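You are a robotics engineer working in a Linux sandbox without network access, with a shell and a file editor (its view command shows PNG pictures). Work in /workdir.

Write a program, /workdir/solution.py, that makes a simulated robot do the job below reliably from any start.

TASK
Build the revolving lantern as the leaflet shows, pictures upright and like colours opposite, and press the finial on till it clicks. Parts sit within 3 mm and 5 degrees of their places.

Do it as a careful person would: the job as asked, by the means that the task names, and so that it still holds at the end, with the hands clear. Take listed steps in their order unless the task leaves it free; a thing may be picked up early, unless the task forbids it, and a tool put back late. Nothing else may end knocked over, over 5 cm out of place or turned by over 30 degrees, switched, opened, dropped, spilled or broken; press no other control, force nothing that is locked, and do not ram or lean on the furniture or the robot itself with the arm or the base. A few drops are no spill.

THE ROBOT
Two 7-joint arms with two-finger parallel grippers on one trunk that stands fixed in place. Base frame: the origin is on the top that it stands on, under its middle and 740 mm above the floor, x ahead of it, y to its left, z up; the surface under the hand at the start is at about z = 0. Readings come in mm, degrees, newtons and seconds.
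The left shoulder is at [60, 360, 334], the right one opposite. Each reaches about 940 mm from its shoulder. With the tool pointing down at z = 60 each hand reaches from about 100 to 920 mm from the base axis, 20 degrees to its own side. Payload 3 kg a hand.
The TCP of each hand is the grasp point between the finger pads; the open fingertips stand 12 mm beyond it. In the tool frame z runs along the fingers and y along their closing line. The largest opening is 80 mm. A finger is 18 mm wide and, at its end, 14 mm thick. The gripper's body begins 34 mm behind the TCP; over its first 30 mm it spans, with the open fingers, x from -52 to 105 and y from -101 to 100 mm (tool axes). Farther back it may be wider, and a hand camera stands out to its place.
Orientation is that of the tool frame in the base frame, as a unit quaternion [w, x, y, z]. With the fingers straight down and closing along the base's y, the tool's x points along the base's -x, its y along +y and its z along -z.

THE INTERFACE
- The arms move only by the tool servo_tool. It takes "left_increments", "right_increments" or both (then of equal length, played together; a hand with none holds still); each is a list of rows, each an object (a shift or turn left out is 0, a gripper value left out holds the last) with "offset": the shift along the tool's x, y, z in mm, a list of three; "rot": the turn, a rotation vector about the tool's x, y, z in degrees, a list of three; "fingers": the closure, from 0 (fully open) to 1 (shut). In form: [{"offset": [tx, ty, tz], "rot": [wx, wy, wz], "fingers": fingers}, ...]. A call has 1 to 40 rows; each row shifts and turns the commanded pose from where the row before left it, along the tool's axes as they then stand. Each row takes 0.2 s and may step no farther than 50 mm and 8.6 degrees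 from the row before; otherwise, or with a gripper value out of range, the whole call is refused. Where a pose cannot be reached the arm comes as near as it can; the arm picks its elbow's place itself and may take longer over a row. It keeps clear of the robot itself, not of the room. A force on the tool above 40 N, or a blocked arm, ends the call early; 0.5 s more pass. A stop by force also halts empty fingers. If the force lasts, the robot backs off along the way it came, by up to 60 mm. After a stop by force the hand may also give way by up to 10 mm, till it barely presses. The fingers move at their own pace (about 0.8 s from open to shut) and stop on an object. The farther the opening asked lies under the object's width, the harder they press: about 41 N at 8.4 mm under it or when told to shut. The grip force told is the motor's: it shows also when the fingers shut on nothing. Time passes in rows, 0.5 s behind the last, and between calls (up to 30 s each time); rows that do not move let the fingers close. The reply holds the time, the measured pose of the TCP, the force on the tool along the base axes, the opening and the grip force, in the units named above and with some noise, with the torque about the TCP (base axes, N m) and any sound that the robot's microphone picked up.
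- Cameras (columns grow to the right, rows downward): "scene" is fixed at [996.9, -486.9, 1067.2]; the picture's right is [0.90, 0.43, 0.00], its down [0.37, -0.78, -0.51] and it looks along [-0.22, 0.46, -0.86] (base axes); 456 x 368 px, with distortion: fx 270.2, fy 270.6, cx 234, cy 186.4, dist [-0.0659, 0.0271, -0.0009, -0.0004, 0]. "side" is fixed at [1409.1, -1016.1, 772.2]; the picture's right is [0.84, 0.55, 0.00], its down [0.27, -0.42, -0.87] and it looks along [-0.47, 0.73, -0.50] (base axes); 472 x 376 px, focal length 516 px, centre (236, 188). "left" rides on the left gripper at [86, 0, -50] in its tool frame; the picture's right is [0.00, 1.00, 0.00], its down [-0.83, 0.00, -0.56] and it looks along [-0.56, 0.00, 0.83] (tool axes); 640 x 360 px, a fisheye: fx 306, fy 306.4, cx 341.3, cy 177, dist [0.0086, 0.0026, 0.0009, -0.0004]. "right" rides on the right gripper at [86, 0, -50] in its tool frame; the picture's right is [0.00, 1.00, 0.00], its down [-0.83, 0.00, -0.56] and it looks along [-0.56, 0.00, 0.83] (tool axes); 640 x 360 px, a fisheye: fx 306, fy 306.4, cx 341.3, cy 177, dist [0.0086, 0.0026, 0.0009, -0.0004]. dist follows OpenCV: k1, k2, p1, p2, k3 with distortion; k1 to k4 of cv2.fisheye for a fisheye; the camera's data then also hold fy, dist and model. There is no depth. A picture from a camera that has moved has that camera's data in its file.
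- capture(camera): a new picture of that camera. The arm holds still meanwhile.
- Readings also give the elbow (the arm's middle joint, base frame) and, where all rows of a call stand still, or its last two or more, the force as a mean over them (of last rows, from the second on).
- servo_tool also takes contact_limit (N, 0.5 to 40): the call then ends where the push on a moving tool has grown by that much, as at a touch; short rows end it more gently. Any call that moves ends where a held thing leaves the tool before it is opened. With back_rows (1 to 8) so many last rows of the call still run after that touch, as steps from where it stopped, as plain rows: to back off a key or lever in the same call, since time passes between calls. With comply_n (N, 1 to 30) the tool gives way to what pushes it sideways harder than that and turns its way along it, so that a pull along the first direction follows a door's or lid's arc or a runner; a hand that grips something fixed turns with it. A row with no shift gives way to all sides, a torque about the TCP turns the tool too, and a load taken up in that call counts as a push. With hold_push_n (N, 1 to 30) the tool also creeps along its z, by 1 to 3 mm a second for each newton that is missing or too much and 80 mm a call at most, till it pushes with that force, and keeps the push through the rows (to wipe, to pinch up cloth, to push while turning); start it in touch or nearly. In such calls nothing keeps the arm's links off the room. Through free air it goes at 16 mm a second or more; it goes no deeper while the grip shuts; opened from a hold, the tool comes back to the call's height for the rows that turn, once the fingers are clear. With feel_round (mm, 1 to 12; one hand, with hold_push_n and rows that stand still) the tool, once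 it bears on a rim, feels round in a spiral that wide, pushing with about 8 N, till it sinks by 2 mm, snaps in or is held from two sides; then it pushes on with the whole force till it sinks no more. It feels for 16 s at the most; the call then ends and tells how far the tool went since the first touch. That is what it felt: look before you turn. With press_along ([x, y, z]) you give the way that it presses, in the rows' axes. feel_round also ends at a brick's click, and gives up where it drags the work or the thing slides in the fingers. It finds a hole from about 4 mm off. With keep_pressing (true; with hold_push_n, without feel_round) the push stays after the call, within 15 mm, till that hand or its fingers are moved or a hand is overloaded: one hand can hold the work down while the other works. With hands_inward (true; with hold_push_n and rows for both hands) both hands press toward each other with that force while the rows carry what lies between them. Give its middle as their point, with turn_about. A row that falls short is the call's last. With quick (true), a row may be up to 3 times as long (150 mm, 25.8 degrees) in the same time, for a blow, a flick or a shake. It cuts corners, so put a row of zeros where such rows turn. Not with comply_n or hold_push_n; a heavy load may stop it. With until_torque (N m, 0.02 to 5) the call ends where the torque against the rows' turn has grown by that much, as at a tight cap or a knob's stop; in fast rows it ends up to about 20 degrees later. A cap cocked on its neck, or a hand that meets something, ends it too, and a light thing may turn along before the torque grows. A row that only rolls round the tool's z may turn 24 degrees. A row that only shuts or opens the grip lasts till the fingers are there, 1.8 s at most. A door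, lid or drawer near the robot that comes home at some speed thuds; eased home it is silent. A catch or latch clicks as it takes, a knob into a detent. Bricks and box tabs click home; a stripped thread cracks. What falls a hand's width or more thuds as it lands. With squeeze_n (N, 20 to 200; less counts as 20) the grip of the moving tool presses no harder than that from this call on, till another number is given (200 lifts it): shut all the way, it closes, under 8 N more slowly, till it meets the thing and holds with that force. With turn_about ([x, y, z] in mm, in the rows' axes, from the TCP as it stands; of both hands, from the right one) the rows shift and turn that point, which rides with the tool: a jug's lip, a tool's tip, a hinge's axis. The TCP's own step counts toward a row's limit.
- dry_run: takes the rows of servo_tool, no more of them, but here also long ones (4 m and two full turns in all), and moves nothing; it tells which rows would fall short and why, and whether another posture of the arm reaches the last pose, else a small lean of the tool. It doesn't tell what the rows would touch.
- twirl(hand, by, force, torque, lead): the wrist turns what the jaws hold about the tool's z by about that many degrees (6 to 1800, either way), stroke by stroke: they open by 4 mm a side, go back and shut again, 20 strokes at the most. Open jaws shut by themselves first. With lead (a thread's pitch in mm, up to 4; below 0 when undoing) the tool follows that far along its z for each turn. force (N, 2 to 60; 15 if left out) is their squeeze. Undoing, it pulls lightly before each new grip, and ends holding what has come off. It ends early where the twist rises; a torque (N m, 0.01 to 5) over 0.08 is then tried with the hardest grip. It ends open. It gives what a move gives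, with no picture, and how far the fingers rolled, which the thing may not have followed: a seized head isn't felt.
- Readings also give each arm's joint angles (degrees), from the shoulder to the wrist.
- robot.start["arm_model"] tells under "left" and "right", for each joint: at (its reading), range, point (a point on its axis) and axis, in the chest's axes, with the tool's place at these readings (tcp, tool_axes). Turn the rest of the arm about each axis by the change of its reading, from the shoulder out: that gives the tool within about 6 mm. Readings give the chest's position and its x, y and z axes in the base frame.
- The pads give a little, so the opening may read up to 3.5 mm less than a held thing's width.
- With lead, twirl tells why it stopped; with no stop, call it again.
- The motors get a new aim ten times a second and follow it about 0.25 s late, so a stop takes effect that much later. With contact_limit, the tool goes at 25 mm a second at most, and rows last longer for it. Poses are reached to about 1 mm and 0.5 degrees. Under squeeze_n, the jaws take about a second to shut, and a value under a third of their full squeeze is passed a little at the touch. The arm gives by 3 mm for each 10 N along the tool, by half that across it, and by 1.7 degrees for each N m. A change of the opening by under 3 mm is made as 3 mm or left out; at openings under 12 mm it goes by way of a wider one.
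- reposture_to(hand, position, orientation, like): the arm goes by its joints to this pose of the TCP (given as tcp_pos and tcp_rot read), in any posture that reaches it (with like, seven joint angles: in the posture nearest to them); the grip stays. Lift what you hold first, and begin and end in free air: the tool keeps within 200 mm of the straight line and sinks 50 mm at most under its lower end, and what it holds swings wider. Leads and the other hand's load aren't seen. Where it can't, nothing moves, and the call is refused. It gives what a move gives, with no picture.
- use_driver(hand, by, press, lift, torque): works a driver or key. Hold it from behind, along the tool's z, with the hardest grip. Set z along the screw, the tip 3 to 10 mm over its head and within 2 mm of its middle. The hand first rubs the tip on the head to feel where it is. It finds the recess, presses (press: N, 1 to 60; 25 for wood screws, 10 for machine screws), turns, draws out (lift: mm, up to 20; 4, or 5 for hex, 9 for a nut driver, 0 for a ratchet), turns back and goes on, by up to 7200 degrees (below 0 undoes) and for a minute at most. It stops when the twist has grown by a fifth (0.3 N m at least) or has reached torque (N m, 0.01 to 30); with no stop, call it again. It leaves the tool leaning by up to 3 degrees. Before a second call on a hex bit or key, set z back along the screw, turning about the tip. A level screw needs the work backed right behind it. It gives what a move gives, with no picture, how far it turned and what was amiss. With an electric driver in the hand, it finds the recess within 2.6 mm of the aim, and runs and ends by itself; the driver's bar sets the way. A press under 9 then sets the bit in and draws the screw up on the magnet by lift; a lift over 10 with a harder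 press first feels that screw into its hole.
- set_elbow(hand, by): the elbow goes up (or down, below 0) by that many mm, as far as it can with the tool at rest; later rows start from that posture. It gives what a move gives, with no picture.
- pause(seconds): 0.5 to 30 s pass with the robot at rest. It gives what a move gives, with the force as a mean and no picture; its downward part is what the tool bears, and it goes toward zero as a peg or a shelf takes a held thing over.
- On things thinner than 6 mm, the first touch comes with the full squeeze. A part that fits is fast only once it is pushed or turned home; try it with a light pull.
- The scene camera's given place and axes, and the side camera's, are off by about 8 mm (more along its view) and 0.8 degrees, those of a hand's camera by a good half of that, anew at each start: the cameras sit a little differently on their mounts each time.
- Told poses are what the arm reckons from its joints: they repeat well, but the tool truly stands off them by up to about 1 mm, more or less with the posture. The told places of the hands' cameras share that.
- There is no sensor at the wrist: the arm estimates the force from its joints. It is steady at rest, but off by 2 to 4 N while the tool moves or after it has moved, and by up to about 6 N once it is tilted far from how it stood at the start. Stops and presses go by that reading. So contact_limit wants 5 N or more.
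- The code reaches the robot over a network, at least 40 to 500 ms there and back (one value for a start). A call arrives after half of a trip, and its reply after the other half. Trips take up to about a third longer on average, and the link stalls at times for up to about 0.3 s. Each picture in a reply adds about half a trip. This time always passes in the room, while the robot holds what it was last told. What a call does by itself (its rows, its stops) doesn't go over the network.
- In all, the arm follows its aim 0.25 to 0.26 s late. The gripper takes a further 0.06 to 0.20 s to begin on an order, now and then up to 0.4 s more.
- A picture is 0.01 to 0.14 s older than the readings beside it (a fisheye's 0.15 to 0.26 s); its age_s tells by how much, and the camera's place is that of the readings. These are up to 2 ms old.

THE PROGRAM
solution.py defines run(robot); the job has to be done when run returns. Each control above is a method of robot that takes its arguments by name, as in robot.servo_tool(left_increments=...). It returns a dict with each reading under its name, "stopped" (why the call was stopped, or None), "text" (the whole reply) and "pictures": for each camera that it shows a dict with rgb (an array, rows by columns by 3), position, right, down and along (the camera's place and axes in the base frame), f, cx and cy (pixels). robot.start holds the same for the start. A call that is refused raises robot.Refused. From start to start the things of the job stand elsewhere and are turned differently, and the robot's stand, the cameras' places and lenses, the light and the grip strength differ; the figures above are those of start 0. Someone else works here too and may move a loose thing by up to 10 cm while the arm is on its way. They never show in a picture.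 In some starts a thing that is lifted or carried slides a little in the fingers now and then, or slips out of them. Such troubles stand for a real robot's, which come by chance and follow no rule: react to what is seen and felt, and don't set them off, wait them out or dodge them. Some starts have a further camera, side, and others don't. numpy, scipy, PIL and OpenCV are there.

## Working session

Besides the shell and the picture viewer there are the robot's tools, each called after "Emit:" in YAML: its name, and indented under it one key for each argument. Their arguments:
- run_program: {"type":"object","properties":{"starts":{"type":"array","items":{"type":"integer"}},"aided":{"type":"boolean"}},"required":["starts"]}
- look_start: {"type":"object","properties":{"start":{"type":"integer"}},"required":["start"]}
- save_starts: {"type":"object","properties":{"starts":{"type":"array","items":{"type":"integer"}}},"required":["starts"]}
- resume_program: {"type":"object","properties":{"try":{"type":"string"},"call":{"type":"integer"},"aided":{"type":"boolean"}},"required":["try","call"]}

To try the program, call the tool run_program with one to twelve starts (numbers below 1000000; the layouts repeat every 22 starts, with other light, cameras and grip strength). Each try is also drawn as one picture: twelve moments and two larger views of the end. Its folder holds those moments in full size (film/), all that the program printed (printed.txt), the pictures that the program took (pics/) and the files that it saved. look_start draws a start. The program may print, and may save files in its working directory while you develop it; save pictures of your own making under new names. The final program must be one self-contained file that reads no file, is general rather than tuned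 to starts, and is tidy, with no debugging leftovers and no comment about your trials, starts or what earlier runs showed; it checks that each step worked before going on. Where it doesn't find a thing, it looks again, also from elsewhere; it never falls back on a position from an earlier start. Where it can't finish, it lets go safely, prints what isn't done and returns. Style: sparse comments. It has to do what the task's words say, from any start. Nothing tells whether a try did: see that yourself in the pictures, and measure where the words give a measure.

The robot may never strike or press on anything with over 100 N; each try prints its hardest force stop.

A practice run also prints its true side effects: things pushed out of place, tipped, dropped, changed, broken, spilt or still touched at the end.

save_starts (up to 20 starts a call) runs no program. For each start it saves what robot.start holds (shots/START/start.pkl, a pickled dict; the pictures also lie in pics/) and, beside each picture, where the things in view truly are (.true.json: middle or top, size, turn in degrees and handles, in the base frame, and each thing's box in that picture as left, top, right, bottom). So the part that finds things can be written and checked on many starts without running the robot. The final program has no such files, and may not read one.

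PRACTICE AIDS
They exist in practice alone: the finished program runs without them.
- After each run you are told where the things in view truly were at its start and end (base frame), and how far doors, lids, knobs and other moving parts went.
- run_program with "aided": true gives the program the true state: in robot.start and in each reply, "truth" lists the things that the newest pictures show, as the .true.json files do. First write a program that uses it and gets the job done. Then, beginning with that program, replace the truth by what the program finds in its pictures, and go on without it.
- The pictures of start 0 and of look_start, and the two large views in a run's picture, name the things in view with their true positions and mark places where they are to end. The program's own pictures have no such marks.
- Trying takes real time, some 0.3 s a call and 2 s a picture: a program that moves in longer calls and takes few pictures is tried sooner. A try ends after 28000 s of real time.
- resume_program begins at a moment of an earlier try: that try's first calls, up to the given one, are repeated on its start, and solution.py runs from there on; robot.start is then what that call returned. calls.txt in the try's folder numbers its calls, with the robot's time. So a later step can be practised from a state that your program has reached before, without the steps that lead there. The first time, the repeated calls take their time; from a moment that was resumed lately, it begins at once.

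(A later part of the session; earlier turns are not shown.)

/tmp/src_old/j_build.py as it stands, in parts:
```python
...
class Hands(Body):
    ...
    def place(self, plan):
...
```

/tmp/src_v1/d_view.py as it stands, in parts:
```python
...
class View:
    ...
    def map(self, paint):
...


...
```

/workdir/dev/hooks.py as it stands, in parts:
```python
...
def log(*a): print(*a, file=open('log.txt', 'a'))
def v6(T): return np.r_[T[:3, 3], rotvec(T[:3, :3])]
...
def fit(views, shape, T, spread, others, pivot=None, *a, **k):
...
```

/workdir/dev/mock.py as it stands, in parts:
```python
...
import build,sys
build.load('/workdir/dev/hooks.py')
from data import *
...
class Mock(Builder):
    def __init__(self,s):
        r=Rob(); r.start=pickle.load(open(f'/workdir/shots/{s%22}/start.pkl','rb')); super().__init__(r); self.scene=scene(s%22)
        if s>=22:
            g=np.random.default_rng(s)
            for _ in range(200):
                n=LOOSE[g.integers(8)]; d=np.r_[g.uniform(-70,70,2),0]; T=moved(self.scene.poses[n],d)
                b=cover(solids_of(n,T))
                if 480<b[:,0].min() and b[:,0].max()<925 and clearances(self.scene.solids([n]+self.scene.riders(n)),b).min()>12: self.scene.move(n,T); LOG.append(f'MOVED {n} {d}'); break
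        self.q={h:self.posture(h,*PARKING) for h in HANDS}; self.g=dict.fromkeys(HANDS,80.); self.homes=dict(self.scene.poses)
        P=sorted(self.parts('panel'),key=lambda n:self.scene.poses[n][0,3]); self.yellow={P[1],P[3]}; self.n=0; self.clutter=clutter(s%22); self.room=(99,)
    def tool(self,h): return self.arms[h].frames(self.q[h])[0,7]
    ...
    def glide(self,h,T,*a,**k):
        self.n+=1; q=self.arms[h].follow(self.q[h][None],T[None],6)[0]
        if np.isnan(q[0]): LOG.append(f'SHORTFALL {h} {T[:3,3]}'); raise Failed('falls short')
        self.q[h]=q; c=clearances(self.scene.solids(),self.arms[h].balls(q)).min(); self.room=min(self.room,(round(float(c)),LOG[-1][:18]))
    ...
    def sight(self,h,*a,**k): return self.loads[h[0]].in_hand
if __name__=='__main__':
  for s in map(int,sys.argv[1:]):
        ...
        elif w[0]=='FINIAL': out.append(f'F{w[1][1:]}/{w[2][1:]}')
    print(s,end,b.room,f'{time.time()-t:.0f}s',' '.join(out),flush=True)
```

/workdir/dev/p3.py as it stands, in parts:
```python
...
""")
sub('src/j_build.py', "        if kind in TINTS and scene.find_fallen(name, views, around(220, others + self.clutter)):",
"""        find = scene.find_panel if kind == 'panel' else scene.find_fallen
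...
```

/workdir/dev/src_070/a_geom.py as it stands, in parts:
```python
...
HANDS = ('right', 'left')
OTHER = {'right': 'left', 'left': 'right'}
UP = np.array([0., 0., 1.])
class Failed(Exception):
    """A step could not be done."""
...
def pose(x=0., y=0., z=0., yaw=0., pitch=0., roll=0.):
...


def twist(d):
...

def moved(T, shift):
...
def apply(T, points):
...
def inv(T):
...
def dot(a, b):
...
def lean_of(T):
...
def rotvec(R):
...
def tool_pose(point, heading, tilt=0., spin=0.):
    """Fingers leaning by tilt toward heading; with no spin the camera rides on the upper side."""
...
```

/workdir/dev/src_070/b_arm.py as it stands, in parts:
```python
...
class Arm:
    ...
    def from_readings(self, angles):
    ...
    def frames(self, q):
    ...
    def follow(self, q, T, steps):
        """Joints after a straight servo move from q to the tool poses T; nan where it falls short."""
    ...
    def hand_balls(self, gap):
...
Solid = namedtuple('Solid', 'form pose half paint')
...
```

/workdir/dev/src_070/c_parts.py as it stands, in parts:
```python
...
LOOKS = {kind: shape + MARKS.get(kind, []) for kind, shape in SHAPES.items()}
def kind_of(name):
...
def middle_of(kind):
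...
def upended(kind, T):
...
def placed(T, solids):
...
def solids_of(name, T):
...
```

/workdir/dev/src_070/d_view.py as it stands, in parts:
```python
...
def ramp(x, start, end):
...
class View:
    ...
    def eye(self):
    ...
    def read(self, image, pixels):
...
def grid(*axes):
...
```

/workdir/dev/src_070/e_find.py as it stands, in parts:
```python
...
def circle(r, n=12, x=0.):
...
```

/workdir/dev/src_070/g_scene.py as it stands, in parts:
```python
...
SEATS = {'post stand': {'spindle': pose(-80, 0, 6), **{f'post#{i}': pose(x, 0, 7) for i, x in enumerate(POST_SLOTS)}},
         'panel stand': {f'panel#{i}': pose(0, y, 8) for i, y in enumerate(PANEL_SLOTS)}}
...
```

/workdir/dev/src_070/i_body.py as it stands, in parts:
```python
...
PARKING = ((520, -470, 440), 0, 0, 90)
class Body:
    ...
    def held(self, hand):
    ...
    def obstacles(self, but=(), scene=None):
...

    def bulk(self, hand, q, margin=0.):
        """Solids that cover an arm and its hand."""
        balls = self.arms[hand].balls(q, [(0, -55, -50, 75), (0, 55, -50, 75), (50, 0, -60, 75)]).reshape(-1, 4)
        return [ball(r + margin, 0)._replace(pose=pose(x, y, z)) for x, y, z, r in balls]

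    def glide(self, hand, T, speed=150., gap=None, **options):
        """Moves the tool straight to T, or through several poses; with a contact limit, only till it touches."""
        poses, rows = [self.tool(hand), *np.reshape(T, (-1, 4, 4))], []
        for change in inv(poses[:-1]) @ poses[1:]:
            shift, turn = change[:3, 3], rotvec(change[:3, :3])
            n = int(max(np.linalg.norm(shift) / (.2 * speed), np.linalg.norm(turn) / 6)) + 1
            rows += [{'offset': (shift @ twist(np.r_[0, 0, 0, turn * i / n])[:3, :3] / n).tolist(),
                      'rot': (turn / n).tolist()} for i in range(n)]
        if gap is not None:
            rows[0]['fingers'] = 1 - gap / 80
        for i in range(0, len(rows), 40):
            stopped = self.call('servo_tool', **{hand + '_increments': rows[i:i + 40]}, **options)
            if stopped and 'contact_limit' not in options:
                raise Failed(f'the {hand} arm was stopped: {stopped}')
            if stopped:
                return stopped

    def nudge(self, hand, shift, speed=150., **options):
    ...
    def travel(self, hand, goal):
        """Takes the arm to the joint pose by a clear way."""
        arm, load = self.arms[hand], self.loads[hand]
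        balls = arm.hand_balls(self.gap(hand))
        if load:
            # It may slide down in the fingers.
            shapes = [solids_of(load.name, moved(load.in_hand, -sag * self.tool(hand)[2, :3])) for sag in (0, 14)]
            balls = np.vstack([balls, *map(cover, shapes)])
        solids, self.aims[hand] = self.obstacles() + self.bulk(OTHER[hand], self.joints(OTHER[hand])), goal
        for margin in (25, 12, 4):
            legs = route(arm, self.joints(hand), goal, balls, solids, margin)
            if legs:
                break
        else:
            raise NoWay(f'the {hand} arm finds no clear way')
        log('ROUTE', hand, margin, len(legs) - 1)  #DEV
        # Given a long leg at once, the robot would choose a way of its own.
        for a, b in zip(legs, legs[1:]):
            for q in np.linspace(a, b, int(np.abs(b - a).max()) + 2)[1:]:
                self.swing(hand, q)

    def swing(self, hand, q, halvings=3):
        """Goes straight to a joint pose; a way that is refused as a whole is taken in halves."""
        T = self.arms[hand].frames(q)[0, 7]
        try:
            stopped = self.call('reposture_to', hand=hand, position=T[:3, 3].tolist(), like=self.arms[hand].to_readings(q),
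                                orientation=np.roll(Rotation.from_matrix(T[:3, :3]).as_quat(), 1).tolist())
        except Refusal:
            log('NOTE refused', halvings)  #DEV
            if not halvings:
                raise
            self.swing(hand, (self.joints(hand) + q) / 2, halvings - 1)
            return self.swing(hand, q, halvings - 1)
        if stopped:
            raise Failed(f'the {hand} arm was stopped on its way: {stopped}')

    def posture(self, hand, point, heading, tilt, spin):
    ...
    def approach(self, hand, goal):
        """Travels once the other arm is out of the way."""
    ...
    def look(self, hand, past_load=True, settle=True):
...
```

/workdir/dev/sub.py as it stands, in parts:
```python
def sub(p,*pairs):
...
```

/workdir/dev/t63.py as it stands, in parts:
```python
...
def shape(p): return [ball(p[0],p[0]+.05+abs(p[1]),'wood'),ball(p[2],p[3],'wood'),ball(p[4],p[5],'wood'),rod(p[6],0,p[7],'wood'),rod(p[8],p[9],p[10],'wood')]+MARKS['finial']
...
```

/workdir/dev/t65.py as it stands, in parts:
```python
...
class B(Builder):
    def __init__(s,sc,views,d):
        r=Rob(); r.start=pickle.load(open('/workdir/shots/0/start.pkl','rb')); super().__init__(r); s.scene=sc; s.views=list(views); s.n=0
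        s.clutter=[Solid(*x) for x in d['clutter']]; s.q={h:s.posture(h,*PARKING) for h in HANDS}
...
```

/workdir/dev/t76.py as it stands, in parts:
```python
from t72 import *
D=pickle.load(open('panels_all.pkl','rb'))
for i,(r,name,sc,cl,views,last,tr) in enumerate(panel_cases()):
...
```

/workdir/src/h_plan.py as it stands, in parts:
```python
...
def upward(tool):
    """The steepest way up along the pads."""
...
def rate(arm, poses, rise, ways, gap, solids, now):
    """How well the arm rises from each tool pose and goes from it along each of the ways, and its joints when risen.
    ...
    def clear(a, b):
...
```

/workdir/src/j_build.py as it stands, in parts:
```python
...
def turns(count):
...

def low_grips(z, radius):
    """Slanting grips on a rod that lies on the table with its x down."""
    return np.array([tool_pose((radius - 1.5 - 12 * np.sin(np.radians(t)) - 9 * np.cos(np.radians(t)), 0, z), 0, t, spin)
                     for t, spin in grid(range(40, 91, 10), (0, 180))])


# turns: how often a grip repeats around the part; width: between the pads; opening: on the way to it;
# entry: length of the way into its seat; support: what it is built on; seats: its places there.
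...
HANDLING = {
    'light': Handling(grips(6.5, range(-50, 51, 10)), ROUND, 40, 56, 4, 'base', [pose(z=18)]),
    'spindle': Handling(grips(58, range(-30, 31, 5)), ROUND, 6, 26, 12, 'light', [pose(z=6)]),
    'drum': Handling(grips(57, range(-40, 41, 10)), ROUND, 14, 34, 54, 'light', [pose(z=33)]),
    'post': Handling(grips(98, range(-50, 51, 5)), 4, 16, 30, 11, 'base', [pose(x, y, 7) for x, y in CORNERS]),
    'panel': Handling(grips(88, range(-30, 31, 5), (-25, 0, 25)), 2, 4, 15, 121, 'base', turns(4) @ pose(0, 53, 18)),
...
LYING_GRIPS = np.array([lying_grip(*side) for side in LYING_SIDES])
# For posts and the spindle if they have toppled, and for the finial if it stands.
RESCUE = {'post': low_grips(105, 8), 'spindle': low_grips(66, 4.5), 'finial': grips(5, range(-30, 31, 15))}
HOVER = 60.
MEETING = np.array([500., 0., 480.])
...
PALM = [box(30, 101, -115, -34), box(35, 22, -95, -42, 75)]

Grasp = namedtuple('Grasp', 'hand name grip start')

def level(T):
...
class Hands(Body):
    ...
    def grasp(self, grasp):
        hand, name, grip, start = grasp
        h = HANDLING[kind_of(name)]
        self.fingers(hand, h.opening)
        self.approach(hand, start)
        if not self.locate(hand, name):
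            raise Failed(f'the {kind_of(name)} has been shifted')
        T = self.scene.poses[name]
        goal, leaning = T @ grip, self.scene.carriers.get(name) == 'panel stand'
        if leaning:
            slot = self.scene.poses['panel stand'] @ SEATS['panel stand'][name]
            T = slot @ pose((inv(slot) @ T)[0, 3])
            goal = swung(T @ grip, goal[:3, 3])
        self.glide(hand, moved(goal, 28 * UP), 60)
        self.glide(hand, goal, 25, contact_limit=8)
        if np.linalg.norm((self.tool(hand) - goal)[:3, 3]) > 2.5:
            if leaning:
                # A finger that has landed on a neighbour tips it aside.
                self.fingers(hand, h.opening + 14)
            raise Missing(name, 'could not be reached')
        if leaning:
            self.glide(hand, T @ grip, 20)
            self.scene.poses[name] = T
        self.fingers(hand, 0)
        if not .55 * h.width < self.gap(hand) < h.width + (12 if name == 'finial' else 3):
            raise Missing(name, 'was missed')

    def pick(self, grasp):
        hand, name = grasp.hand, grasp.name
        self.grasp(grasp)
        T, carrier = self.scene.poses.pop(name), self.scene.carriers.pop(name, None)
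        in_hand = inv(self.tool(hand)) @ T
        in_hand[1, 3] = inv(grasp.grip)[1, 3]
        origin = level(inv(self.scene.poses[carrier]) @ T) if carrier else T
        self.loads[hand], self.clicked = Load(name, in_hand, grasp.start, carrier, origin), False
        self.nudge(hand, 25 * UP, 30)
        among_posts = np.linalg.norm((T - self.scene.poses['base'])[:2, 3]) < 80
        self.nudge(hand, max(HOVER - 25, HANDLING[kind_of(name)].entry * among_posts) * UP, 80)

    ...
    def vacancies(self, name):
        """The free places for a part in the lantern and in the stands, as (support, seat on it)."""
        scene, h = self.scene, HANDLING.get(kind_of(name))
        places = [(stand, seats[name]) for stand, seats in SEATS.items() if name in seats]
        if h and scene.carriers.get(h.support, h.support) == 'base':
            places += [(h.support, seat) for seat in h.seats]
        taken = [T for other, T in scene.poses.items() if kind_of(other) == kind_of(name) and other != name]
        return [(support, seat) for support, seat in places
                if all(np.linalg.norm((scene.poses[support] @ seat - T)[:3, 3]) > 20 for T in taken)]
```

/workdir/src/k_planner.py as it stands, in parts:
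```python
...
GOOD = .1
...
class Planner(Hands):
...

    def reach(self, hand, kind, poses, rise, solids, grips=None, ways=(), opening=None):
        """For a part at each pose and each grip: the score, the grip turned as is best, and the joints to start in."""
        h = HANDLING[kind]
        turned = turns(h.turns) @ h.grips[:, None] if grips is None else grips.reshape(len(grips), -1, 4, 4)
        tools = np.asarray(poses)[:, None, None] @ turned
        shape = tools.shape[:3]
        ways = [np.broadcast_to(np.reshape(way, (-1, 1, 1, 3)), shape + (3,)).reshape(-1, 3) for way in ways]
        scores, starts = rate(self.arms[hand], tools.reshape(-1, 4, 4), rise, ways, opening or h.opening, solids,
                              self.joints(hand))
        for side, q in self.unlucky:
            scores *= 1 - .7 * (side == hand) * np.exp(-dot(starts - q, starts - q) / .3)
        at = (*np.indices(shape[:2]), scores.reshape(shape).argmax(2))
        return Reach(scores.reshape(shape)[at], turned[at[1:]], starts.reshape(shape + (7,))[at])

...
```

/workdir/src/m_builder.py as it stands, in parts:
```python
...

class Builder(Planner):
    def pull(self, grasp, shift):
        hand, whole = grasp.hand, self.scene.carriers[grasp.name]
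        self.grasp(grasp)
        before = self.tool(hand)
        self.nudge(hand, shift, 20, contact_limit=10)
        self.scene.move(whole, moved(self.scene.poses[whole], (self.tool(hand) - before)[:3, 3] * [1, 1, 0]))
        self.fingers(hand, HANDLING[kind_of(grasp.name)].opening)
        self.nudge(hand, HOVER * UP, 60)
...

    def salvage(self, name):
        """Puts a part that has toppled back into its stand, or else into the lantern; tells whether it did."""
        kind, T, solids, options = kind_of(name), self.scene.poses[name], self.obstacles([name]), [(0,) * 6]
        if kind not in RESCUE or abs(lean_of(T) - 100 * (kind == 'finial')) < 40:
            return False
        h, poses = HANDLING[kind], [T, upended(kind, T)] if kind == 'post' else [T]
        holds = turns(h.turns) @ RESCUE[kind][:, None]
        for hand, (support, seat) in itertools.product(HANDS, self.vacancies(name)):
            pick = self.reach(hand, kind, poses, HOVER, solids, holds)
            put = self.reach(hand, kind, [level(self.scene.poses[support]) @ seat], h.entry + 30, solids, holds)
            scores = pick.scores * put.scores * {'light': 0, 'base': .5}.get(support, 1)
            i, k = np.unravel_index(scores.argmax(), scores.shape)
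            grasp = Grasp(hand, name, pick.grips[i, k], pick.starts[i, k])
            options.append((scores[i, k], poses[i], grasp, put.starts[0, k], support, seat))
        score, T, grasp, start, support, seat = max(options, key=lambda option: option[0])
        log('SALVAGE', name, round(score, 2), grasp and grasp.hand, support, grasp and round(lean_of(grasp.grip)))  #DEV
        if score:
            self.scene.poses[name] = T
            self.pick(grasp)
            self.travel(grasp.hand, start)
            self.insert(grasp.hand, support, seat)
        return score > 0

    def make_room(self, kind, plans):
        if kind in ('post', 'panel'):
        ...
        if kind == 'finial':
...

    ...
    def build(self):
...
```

```bash
cd /workdir/dev; cat > /workdir/src/l_rescue.py <<'EOF'


# ---------------------------------------------------------------- parts that have toppled

def rim_grips(tips):
    """Grips on the four edges of a panel."""
    edges = [pose(z=54.5, pitch=90 * k) @ pose(z=-54.5 - 6.5 * (k % 2)) for k in range(4)]
    return np.vstack([edge @ grips(tips, range(-45, 46, 15), (-30, 0, 30)) for edge in edges])


def low_grips(heights, radius):
    """Slanting grips on a rod that lies on the table with its x down."""
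    return np.array([tool_pose((radius - 1.5 - 12 * np.sin(np.radians(t)) - 9 * abs(np.cos(np.radians(t))), 0, z), 0, t, spin)
                     for z, t, spin in grid(heights, range(40, 141, 10), (0, 180))])


# The better grips come first; the finial needs these if it stands.
RESCUE = {'post': np.vstack([HANDLING['post'].grips[::2], low_grips((105, 85, 66), 8)]),
          'spindle': np.vstack([HANDLING['spindle'].grips[::2], low_grips((66, 40), 4.5)]),
          'panel': np.vstack([rim_grips(88), rim_grips(98)]),
          'finial': grips(5, range(-30, 31, 15))}
# Ways to a panel's edge (slant, opening, worth); one that is raised but little is scooped up by the lower finger.
SCOOPS = [(np.eye(4), 32, 1), (np.eye(4), 15, .7)]
SCOOPS += [(pose(roll=side * slant) @ pose(y=side * 35), 80, 1 - slant / 80) for side, slant in grid((-1, 1), (15, 30, 45, 60))]


def guises(kind, T):
    return [T, upended(kind, T)] if kind == 'post' else [T]


class Rescuer(Planner):
    def outlets(self, hand, name, grips):
        """The free places for a part, and how well the hand gets to each with each of the grips."""
        kind, h = kind_of(name), HANDLING[kind_of(name)]
        places = [place for place in self.vacancies(name) if place[0] != 'light']
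        seats = [level(self.scene.poses[support]) @ seat for support, seat in places]
        put = self.reach(hand, kind, seats, h.entry + 30, self.obstacles([name]), turns(h.turns) @ grips[:, None])
        # A post is best squared up in its stand first, and a panel is best not squeezed in between the others.
        liking = [.5 if (support in SEATS) == (kind == 'panel') else 1 for support, _ in places]
        return places, put._replace(scores=put.scores * np.c_[liking])

    def holds(self, hand, name, spare):
        """All grips on a toppled part and their worth; one that leads to no place should leave room for the other hand."""
        h, grips = HANDLING[kind_of(name)], RESCUE[kind_of(name)]
        room = ramp(np.linalg.norm((grips - h.grips[len(h.grips) // 2])[:, :3, 3], axis=1), -10, 70)
        worth = np.maximum(self.outlets(hand, name, grips)[1].scores.max(0), spare * room) * np.linspace(1, .4, len(grips))
        return (turns(h.turns)[:, None] @ grips).reshape(-1, 4, 4), np.tile(worth, h.turns)

    def salvage(self, name):
        """Puts a part that has toppled into the lantern or back into its stand; tells whether it did."""
        kind, scene, best = kind_of(name), self.scene, (0, None, None)
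        if kind not in RESCUE or not (lean_of(scene.poses[name]) < 60 if kind == 'finial' else name in scene.fallen):
            return False
        ways = SCOOPS if kind == 'panel' else [(np.eye(4), HANDLING[kind].opening, 1)]
        for hand in HANDS:
            grips, worth = self.holds(hand, name, .3)
            for T, (slant, opening, liking) in itertools.product(guises(kind, scene.poses[name]), ways):
                tools = T @ grips @ slant
                scores, starts = rate(self.arms[hand], tools, HOVER, [], opening, self.obstacles(), self.joints(hand))
                scores *= worth * liking * self.luck(hand, starts) * (tools[:, 2, 1] * slant[1, 3] >= .3 * abs(slant[1, 3]))
                k = scores.argmax()
                if scores[k] > best[0]:
                    best = scores[k], T, Grasp(hand, name, grips[k] @ slant, starts[k], slant, opening)
        score, T, grasp = best
        log('SALVAGE', name, round(score, 3), grasp and (grasp.hand, grasp.opening, round(lean_of(grasp.slant)), v6(grasp.grip @ inv(grasp.slant)).round()))  #DEV
        if score:
            scene.poses[name] = T
            self.pick(grasp)
            self.deliver(grasp.hand)
        return score > 0

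    def inspect(self, hand):
        """Shows the held part to the other hand's camera, to see how it has settled in the fingers."""
        other, load = OTHER[hand], self.loads[hand]
        self.approach(hand, self.posture(hand, MEETING, 0, 0, 0))
        self.travel(other, self.posture(other, MEETING + [0, -190, 70], 90, 35, 180))
        views, tool = [self.look(hand, past_load=False), self.look(other, settle=False)], self.tool(hand)
        views[1].fingers, views[1].slack = views[1].fingers + views[0].fingers + placed(tool, PALM), 1.
        T, share = max((fit(views, LOOKS[kind_of(load.name)], tool @ pose(x, 0, z, pitch=turn) @ load.in_hand,
                            [4, .4, 4, .5, 6, .5], [], tool) for x, z, turn in grid(*[(0, -10, 10)] * 3)), key=lambda f: f[1])
        log('   INSPECT', round(share, 2), v6(inv(tool) @ T @ inv(load.in_hand)).round(1))  #DEV
        if share > .3:
            self.loads[hand] = load._replace(in_hand=inv(tool) @ T)

    def meeting(self, hand):
        """How the other hand best takes the held part over: the joints of this one, the part's pose and the grasp."""
        other, arm, load, best = OTHER[hand], self.arms[hand], self.loads[hand], (0, None)
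        kind, (grips, worth) = kind_of(load.name), self.holds(other, load.name, .03)
        opening = HANDLING[kind].opening + 14
        for tilt, spin in grid(range(30, 106, 15), (0, 180)):
            q = self.posture(hand, MEETING, 90, tilt, spin)
            if np.isnan(q[0]):
                continue
            tool = arm.frames(q)[0, 7]
            solids = self.obstacles() + self.bulk(hand, q, 4, arm.hand_balls(opening)) + solids_of(load.name, tool @ load.in_hand)
            for in_hand in guises(kind, load.in_hand):
                tools = tool @ in_hand @ grips
                scores, starts = rate(self.arms[other], tools @ pose(z=-100), 0, [100 * tools[:, :3, 2]], opening, solids,
                                      self.joints(other))
                k = (scores * worth).argmax()
                if scores[k] * worth[k] > best[0]:
                    best = scores[k] * worth[k], q, in_hand, Grasp(other, load.name, grips[k], starts[k], opening=opening)
        log('HANDOVER', round(best[0], 3), best[0] and v6(best[3].grip).round())  #DEV
        if not best[0]:
            raise Failed(f'the {kind} cannot be passed from hand to hand')
        return best[1:]

    def hand_over(self, hand):
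        q, in_hand, grasp = self.meeting(hand)
        other, h = grasp.hand, HANDLING[kind_of(grasp.name)]
        self.approach(hand, q)
        self.fingers(other, grasp.opening)
        self.travel(other, grasp.start)
        T = self.tool(hand) @ in_hand
        self.glide(other, T @ grasp.grip @ pose(z=-30), 60)
        if not self.glide(other, T @ grasp.grip, 25, contact_limit=8):
            self.fingers(other, 0)
        taken = .55 * h.width < self.gap(other) < h.width + 3
        if taken:
            self.loads[other], self.loads[hand] = self.loads[hand]._replace(in_hand=inv(self.tool(other)) @ T), None
        free = hand if taken else other
        self.fingers(free, grasp.opening)
        self.glide(free, self.tool(free) @ pose(z=-100), 60)
        if not taken:
            raise Failed(f'the {kind_of(grasp.name)} was missed')

    def deliver(self, hand):
        """Passes a part from hand to hand till it is so held that it can be put in a free place."""
        name = self.loads[hand].name
        for hand in (hand, OTHER[hand]) * 2:
            self.inspect(hand)
            places, put = self.outlets(hand, name, inv(self.loads[hand].in_hand)[None])
            k = put.scores.argmax()
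            log('OUTLET', hand, places[k][0], round(put.scores[k, 0], 2))  #DEV
            if put.scores[k, 0] > GOOD / 3:
                self.approach(hand, put.starts[k, 0])
                return self.insert(hand, *places[k])
            self.hand_over(hand)
        raise Failed(f'the {kind_of(name)} cannot be held as it has to be')

    def put_back(self, hand):
        name = self.loads[hand].name
        if name in self.scene.fallen and kind_of(name) in RESCUE:
            return self.deliver(hand)
        super().put_back(hand)
EOF
cat > /tmp/e1.py <<'EOF'
from sub import sub
import re
s=open('/workdir/src/m_builder.py').read()
a=s.index('    def salvage(self, name):'); b=s.index('    def make_room')
s=s[:a]+s[b:]
s=s.replace('class Builder(Planner)','class Builder(Rescuer)')
open('/workdir/src/m_builder.py','w').write(s)
s=open('/workdir/src/j_build.py').read()
a=s.index('def low_grips'); b=s.index('# turns: how often')
s=s[:a]+s[b:]
a=s.index('# For posts and the spindle if they'); b=s.index('HOVER = 60.')
s=s[:a]+s[b:]
open('/workdir/src/j_build.py','w').write(s)
sub('src/j_build.py',
"Grasp = namedtuple('Grasp', 'hand name grip start')", "# slant: how the open jaws stand against the part as it will lie between them.\nGrasp = namedtuple('Grasp', 'hand name grip start slant opening', defaults=(np.eye(4), None))",
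"        hand, name, grip, start = grasp\n", "        hand, name, grip, start, _, opening = grasp\n",
"        self.fingers(hand, h.opening)\n        self.approach(hand, start)", "        self.fingers(hand, opening or h.opening)\n        self.approach(hand, start)",
"moved(goal, 28 * UP), 60)", "moved(goal, 28 * upward(goal)), 60)",
"(12 if name == 'finial' else 3)", "(12 if name == 'finial' or name in self.scene.fallen else 3)",
"""        in_hand = inv(self.tool(hand)) @ T
        in_hand[1, 3] = inv(grasp.grip)[1, 3]
""","""        in_hand, way = grasp.slant @ inv(self.tool(hand)) @ T, upward(self.tool(hand))
        in_hand[1, 3] = (grasp.slant @ inv(grasp.grip))[1, 3]
""",
"        self.nudge(hand, 25 * UP, 30)\n", "        self.nudge(hand, 25 * way, 30)\n",
"max(HOVER - 25, HANDLING[kind_of(name)].entry * among_posts) * UP, 80)", "35 * way + max(HANDLING[kind_of(name)].entry - 35, 0) * among_posts * UP, 80)",
"""        taken = [T for other, T in scene.poses.items() if kind_of(other) == kind_of(name) and other != name]
        return [(support, seat) for support, seat in places
                if all(np.linalg.norm((scene.poses[support] @ seat - T)[:3, 3]) > 20 for T in taken)]
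""","""
        def spoils(other, support, seat):
            apart = np.linalg.norm((scene.poses[support] @ seat - scene.poses[other])[:3, 3])
            if kind_of(name) == 'panel' and support == 'base' == scene.carriers.get(other):
                return apart < 20 or (apart > 90) != ((name in scene.yellow) == (other in scene.yellow))
            return apart < 20 and other not in scene.fallen

        others = [other for other in scene.poses if kind_of(other) == kind_of(name) and other != name]
        return [place for place in places if not any(spoils(other, *place) for other in others)]
""")
sub('src/k_planner.py',
"""        for side, q in self.unlucky:
            scores *= 1 - .7 * (side == hand) * np.exp(-dot(starts - q, starts - q) / .3)
""","""        scores *= self.luck(hand, starts)
""",
"    def reach(self, hand,", '''    def luck(self, hand, starts):
        """Postures like those in which a step has just failed count for less."""
        return np.prod([1 - .7 * np.exp(-dot(starts - q, starts - q) / .3) for side, q in self.unlucky if side == hand], 0)

    def reach(self, hand,''')
sub('src/i_body.py',
'''    def bulk(self, hand, q, margin=0.):
        """Solids that cover an arm and its hand."""
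        balls = self.arms[hand].balls(q, [(0, -55, -50, 75), (0, 55, -50, 75), (50, 0, -60, 75)]).reshape(-1, 4)
''','''    def bulk(self, hand, q, margin=0., tool_balls=((0, -55, -50, 75), (0, 55, -50, 75), (50, 0, -60, 75))):
        """Solids that cover an arm and its hand."""
        balls = self.arms[hand].balls(q, tool_balls).reshape(-1, 4)
''',
"        solids, self.aims[hand] = self.obstacles() + self.bulk(OTHER[hand], self.joints(OTHER[hand])), goal\n",
"""        solids, self.aims[hand] = self.obstacles() + self.bulk(other, self.joints(other)), goal
        if self.loads[other]:
            solids += solids_of(self.loads[other].name, self.held(other))
""",
"        arm, load = self.arms[hand], self.loads[hand]\n        balls", "        arm, load, other = self.arms[hand], self.loads[hand], OTHER[hand]\n        balls",
'''        """Moves the tool straight to T, or through several poses; with a contact limit, only till it touches."""
        poses, rows = [self.tool(hand), *np.reshape(T, (-1, 4, 4))], []
        for change in inv(poses[:-1]) @ poses[1:]:
            shift, turn = change[:3, 3], rotvec(change[:3, :3])
            n = int(max(np.linalg.norm(shift) / (.2 * speed), np.linalg.norm(turn) / 6)) + 1
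            rows += [{'offset': (shift @ twist(np.r_[0, 0, 0, turn * i / n])[:3, :3] / n).tolist(),
                      'rot': (turn / n).tolist()} for i in range(n)]
''','''        """Moves the tool straight to T; with a contact limit, only till it touches."""
        change = inv(self.tool(hand)) @ T
        shift, turn = change[:3, 3], rotvec(change[:3, :3])
        n = int(max(np.linalg.norm(shift) / (.2 * speed), np.linalg.norm(turn) / 6)) + 1
        rows = [{'offset': (shift @ twist(np.r_[0, 0, 0, turn * i / n])[:3, :3] / n).tolist(), 'rot': (turn / n).tolist()}
                for i in range(n)]
''')
sub('dev/mock.py',"self.yellow={P[1],P[3]}","self.scene.yellow={P[1],P[3]}")
EOF
PYTHONPATH=. python /tmp/e1.py
cat > t80.py <<'EOF'
# offline rescue on the cached scenes
import build,sys
build.load('/workdir/dev/hooks.py')
from sol import *
import sol,time,pickle
LOG=[]; sol.log=lambda *a: LOG.append(' '.join(map(str,a)))
class Rob:
    class Refused(Exception): pass
class M(Builder):
    def __init__(self,sc,clutter):
        r=Rob(); r.start=pickle.load(open('/workdir/shots/0/start.pkl','rb')); super().__init__(r); self.scene.__dict__.update(sc)
        self.clutter=[Solid(*c) for c in clutter]; self.q={h:self.posture(h,*PARKING) for h in HANDS}; self.g=dict.fromkeys(HANDS,80.)
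    def tool(self,h): return self.arms[h].frames(self.q[h])[0,7]
    def joints(self,h): return self.q[h]
    def gap(self,h): return self.g[h]
    def call(self,control,**k):
        if control=='reposture_to': self.q[k['hand']]=self.arms[k['hand']].from_readings(k['like'])
    def glide(self,h,T,*a,**k):
        q=self.arms[h].follow(self.q[h][None],T[None],6)[0]
        if np.isnan(q[0]): LOG.append(f'SHORTFALL {h} {T[:3,3]}'); raise Failed('falls short')
        self.q[h]=q
    def fingers(self,h,g,**k): self.g[h]=g or HANDLING[kind_of(self.target)].width
    def locate(self,*a): return True
    def inspect(self,hand):
        self.approach(hand, self.posture(hand, MEETING, 0, 0, 0))
        self.travel(OTHER[hand], self.posture(OTHER[hand], MEETING + [0, -190, 70], 90, 35, 180))
    def insert(self,*a): LOG.append('IN')
def cases():
    for i,r,name,sc,cl in pickle.load(open('panels_all.pkl','rb')): yield f'P{i}',name,sc,cl
    for i,(r,name,found,sc,cl,im) in enumerate(pickle.load(open('drops_all.pkl','rb'))):
        if found and kind_of(name) in ('post','spindle','finial'): yield f'D{i}',name,sc,cl
if __name__=='__main__':
  for n,(tag,name,sc,cl) in enumerate(cases()):
    if sys.argv[1] in '01' and n%2!=int(sys.argv[1]) or sys.argv[1] not in '01' and tag not in sys.argv: continue
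    b=M(sc,cl); b.target=name; LOG.clear(); t=time.time(); T=b.scene.poses[name]
    try: r=b.salvage(name)
    except Failed as e: r=repr(e)
    print(tag,name,apply(T,middle_of(kind_of(name))).round(),'n' if 'panel' in name else 'z',round(np.degrees(np.arccos(abs(T[2,1 if 'panel' in name else 2])))),r,f'{time.time()-t:.0f}s',' | '.join(l.replace('array','') for l in LOG if not l.startswith('ROUTE') or ' 25 ' not in l),flush=True)
EOF
export OMP_NUM_THREADS=1 OPENBLAS_NUM_THREADS=1; (timeout 550 python t80.py 0 > /tmp/a.txt 2>&1 &  sleep 2; timeout 550 python t80.py 1 > /tmp/b.txt 2>&1; wait); cat /tmp/a.txt /tmp/b.txt | sort -V
```

```text
D1 post#2 [650. 136.  19.] z 78 True 1s SALVAGE post#2 0.337 ('right', 30, 0, ([ -8.,   0., 105.,  -0., 110.,  -0.])) | OUTLET right base 0.46 | IN
D2 post#3 [643. 135.  21.] z 80 True 1s SALVAGE post#3 0.261 ('right', 30, 0, ([ -8.,   0., 105.,  -0., 110.,  -0.])) | OUTLET right base 0.46 | IN
D3 post#3 [657. 175.  23.] z 80 False 0s SALVAGE post#3 0 None
D4 post#1 [652. 245.  11.] z 90 False 0s SALVAGE post#1 0 None
D5 post#2 [788. 130.  70.] z 1 True 1s SALVAGE post#2 0.887 ('left', 30, 0, ([  0.,   0., 111.,   0., 170.,  -0.])) | OUTLET left post stand 0.97 | IN
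D6 post#2 [632. -53.  85.] z 1 True 1s SALVAGE post#2 0.872 ('left', 30, 0, ([  0.,   0., 111.,   0., 170.,  -0.])) | OUTLET left post stand 0.94 | IN
D7 post#1 [740. 163.  73.] z 1 False 0s 
D8 post#0 [526.  14.  30.] z 85 True 4s SALVAGE post#0 0.095 ('left', 30, 0, ([ -8.,   0.,  66.,  -0., 120.,  -0.])) | OUTLET left post stand 0.0 | HANDOVER 0.939 [   0.    0.  113. -163.   -0.   76.] | OUTLET right post stand 0.95 | IN
D9 post#3 [670. -76.  10.] z 89 True 4s SALVAGE post#3 0.09 ('right', 30, 0, ([ -8.,   0.,  85., 147.,   0., 103.])) | OUTLET right post stand 0.0 | HANDOVER 0.912 [   0.    0.  111. -179.   -0.   16.] | OUTLET left post stand 0.97 | IN
D10 post#1 [679. 276.   8.] z 88 False 0s SALVAGE post#1 0 None
D11 post#0 [640. 216.  16.] z 85 False 0s SALVAGE post#0 0 None
D17 spindle [646. 165.   6.] z 90 False 0s SALVAGE spindle 0 None
D21 spindle [630. 148.   9.] z 88 True 5s SALVAGE spindle 0.074 ('right', 26, 0, ([-10.,   3.,  40.,  10.,  80., -12.])) | OUTLET right post stand 0.0 | HANDOVER 0.848 [   0.    0.   73.   76. -132.   20.] | OUTLET left post stand 0.94 | IN
D22 spindle [694. 184.   6.] z 78 False 0s SALVAGE spindle 0 None
D23 spindle [555. 205.   4.] z 85 False 0s SALVAGE spindle 0 None
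P0 panel#3 [794.  97.  20.] n 1 NoWay('the left arm finds no clear way') 7s SALVAGE panel#3 0.034 ('left', 80, 60, ([ 30.,  -0.,  -4.,  -0., -45.,  -0.]))
P1 panel#2 [766.  69.  65.] n 50 True 1s SALVAGE panel#2 0.405 ('right', 80, 15, ([  0.,   0., 110., 180.,   0.,   0.])) | OUTLET right base 0.97 | IN
P2 panel#1 [837. 131.  18.] n 14 NoWay('the left arm finds no clear way') 7s SALVAGE panel#1 0.021 ('left', 80, 60, ([-30.,   0.,  -4.,  69.,   0., 166.]))
P3 panel#0 [846. 335.  18.] n 15 False 0s SALVAGE panel#0 0 None
P4 panel#2 [766. 121.  16.] n 18 True 5s SALVAGE panel#2 0.019 ('left', 80, 60, ([-30.,   0.,  -1.,  -0.,  -0., 180.])) | OUTLET left panel stand 0.0 | HANDOVER 0.906 [  0.   0. 100. 180.   0.   0.] | OUTLET right base 0.98 | IN
P5 panel#2 [657. -54.  51.] n 75 True 2s SALVAGE panel#2 0.889 ('right', 32, 0, ([  30.,   -0.,  100.,   -0., -180.,   -0.])) | OUTLET right base 0.97 | IN
P6 panel#1 [657.   3.   5.] n 1 False 0s SALVAGE panel#1 0 None
P7 panel#3 [ 510. -182.   11.] n 11 False 0s SALVAGE panel#3 0 None
P8 panel#0 [865. 120.   0.] n 1 False 0s SALVAGE panel#0 0 None
P9 panel#0 [764. 112.  21.] n 2 NoWay('the left arm finds no clear way') 8s SALVAGE panel#0 0.101 ('left', 80, 60, ([  30.,    0.,  113.,    0., -150.,    0.]))
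P10 panel#1 [827. 216.  13.] n 10 NoWay('the left arm finds no clear way') 7s SALVAGE panel#1 0.023 ('left', 80, 60, ([ 52.,  -0.,  24.,  -0., -45.,  -0.]))
P11 panel#3 [722.  68.  42.] n 47 False 0s SALVAGE panel#3 0 None
P12 panel#2 [628. 103.   5.] n 2 False 0s SALVAGE panel#2 0 None
P13 panel#3 [749. 298.  68.] n 85 True 0s SALVAGE panel#3 0.896 ('left', 32, 0, ([  30.,   -0.,  100.,   -0., -180.,   -0.])) | OUTLET left base 0.94 | IN
P14 panel#1 [ 518. -146.    2.] n 2 False 0s SALVAGE panel#1 0 None
```

```bash
cd /workdir/dev; cat > t81.py <<'EOF'
from t80 import *
def draw(sc,cl,name,span=200,S=1.0):
    T=sc['poses'][name]; c=apply(T,middle_of(kind_of(name)))
    N=int(2*span*S); im=np.full((N,N,3),235,np.uint8)
    def px(p): return np.c_[(span-(p[:,1]-c[1]))*S,(span-(p[:,0]-c[0]))*S].astype(np.int32)
    items=[(n,s) for n,P in sc['poses'].items() for s in solids_of(n,P)]+[('clutter',Solid(*x)) for x in cl]
    for n,s in sorted(items,key=lambda x:(x[0]==name,x[1].pose[2,3])):
        pts=grid((-1,1),(-1,1),(-1,1))*s.half if s.form=='box' else np.vstack([np.c_[circle(s.half[0]),[z]*12] for z in (-s.half[2],s.half[2])])
        P=apply(s.pose,pts); hull=cv2.convexHull(px(P)); top=P[:,2].max()
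        col=(0,0,255) if n==name else (200,200,0) if n=='clutter' else (int(200-top*.7),)*3
        if 'leaflet' not in n: cv2.fillPoly(im,[hull],col)
        cv2.polylines(im,[hull],True,(0,0,0) if 'leaflet' not in n else (255,0,0),1)
    return im
ims=[]
for tag,name,sc,cl in cases():
    if tag in sys.argv:
        im=draw(sc,cl,name); cv2.putText(im,tag,(5,20),0,.7,(0,120,0),2); ims.append(im)
while len(ims)%4: ims.append(ims[0]*0)
cv2.imwrite('/tmp/o.png',np.vstack([np.hstack(ims[i:i+4]) for i in range(0,len(ims),4)]))
EOF
python t81.py D3 D4 D10 D11 D17 D22 D23 P3 P7 P11 P0 P2
```

```text
(no output)
```

View /tmp/o.png

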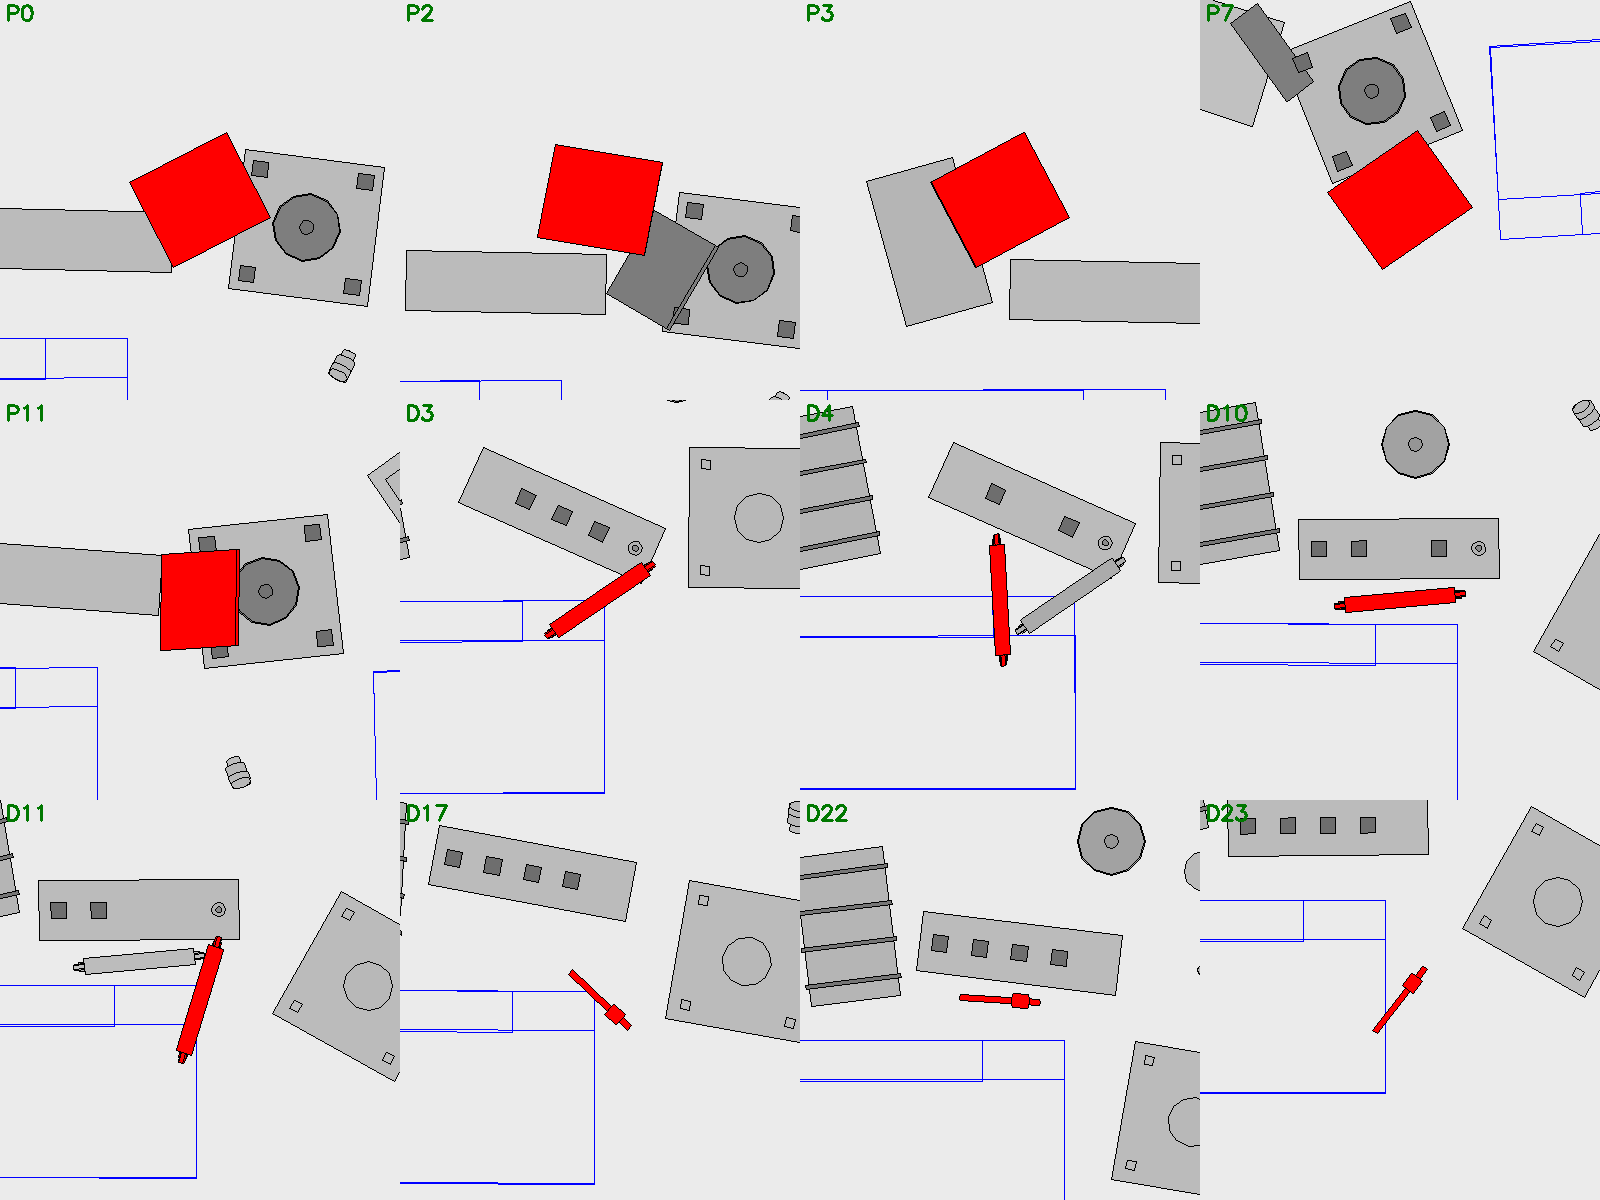

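```bash
cd /workdir; python -c "
import cv2,numpy as np
a=cv2.resize(cv2.imread('shots/3/pics/000_scene.png') if __import__('os').path.exists('shots/3/pics/000_scene.png') else cv2.imread('start0/pics/000_scene.png'),None,fx=2,fy=2)
b=cv2.resize(cv2.imread('start0/pics/000_side.png'),None,fx=2,fy=2)
h=max(a.shape[0],b.shape[0]); p=lambda x:np.pad(x,((0,h-x.shape[0]),(0,0),(0,0)))
cv2.imwrite('/tmp/o.png',np.hstack([p(a),p(b)]))"; cat dev/x14.py | head -80
```

```text
def truth(b, hand, word='lantern panel'):
    r = b.robot.capture(camera=hand); NCALL[0] += 1
    return [(t['centre'], t.get('tilt'), t['foot_top_z']) for t in r.get('truth') or [] if (word in t['name'] and t['centre'][0] < 700) or 'base' in t['name']]
def run(robot):
    b = Builder(robot); restore(b, BLOB); name = 'panel#1'; hand = 'left'
    try:
        b.nudge(hand, 30 * UP); b.fingers(hand, 50)
        for roll, gap, lift, slope in ((4, 70, 0, 1),):
            H = pose(691, -78, 0, 7) @ pose(-70, -35, 0, -90); L = 109
            tools = [H @ pose(y=-L + gap / 2 - 1 - 8, z=17, roll=roll) @ tool_pose((0, 0, 0), 0, 0, s) for s in (0, 180)]
            tool = min(tools, key=lambda G: abs(yaw_of(inv(b.tool(hand)) @ G)))
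            b.glide(hand, moved(tool, 25 * UP), 80, gap=gap)
            b.glide(hand, moved(tool, 5 * UP), 40); b.glide(hand, moved(tool, -6 * UP), 8, contact_limit=5)
            print('down', (inv(H) @ b.tool(hand))[:3, 3], b.force(hand))
            start = moved(b.tool(hand), lift * UP)
            for y, z in [(8, 0), (10, 0), (11, .5), (12, 1), (13, 1.5), (14, 2), (15, 3), (16, 4), (17, 6), (18, 8)]:
                b.glide(hand, moved(start, H[:3, :3] @ [0, y, z]), 12); print(y, z, (inv(H) @ b.tool(hand))[:3, 3], b.force(hand), truth(b, hand))
    except Exception: print(traceback.format_exc()[-600:])
    finally: dump()
```

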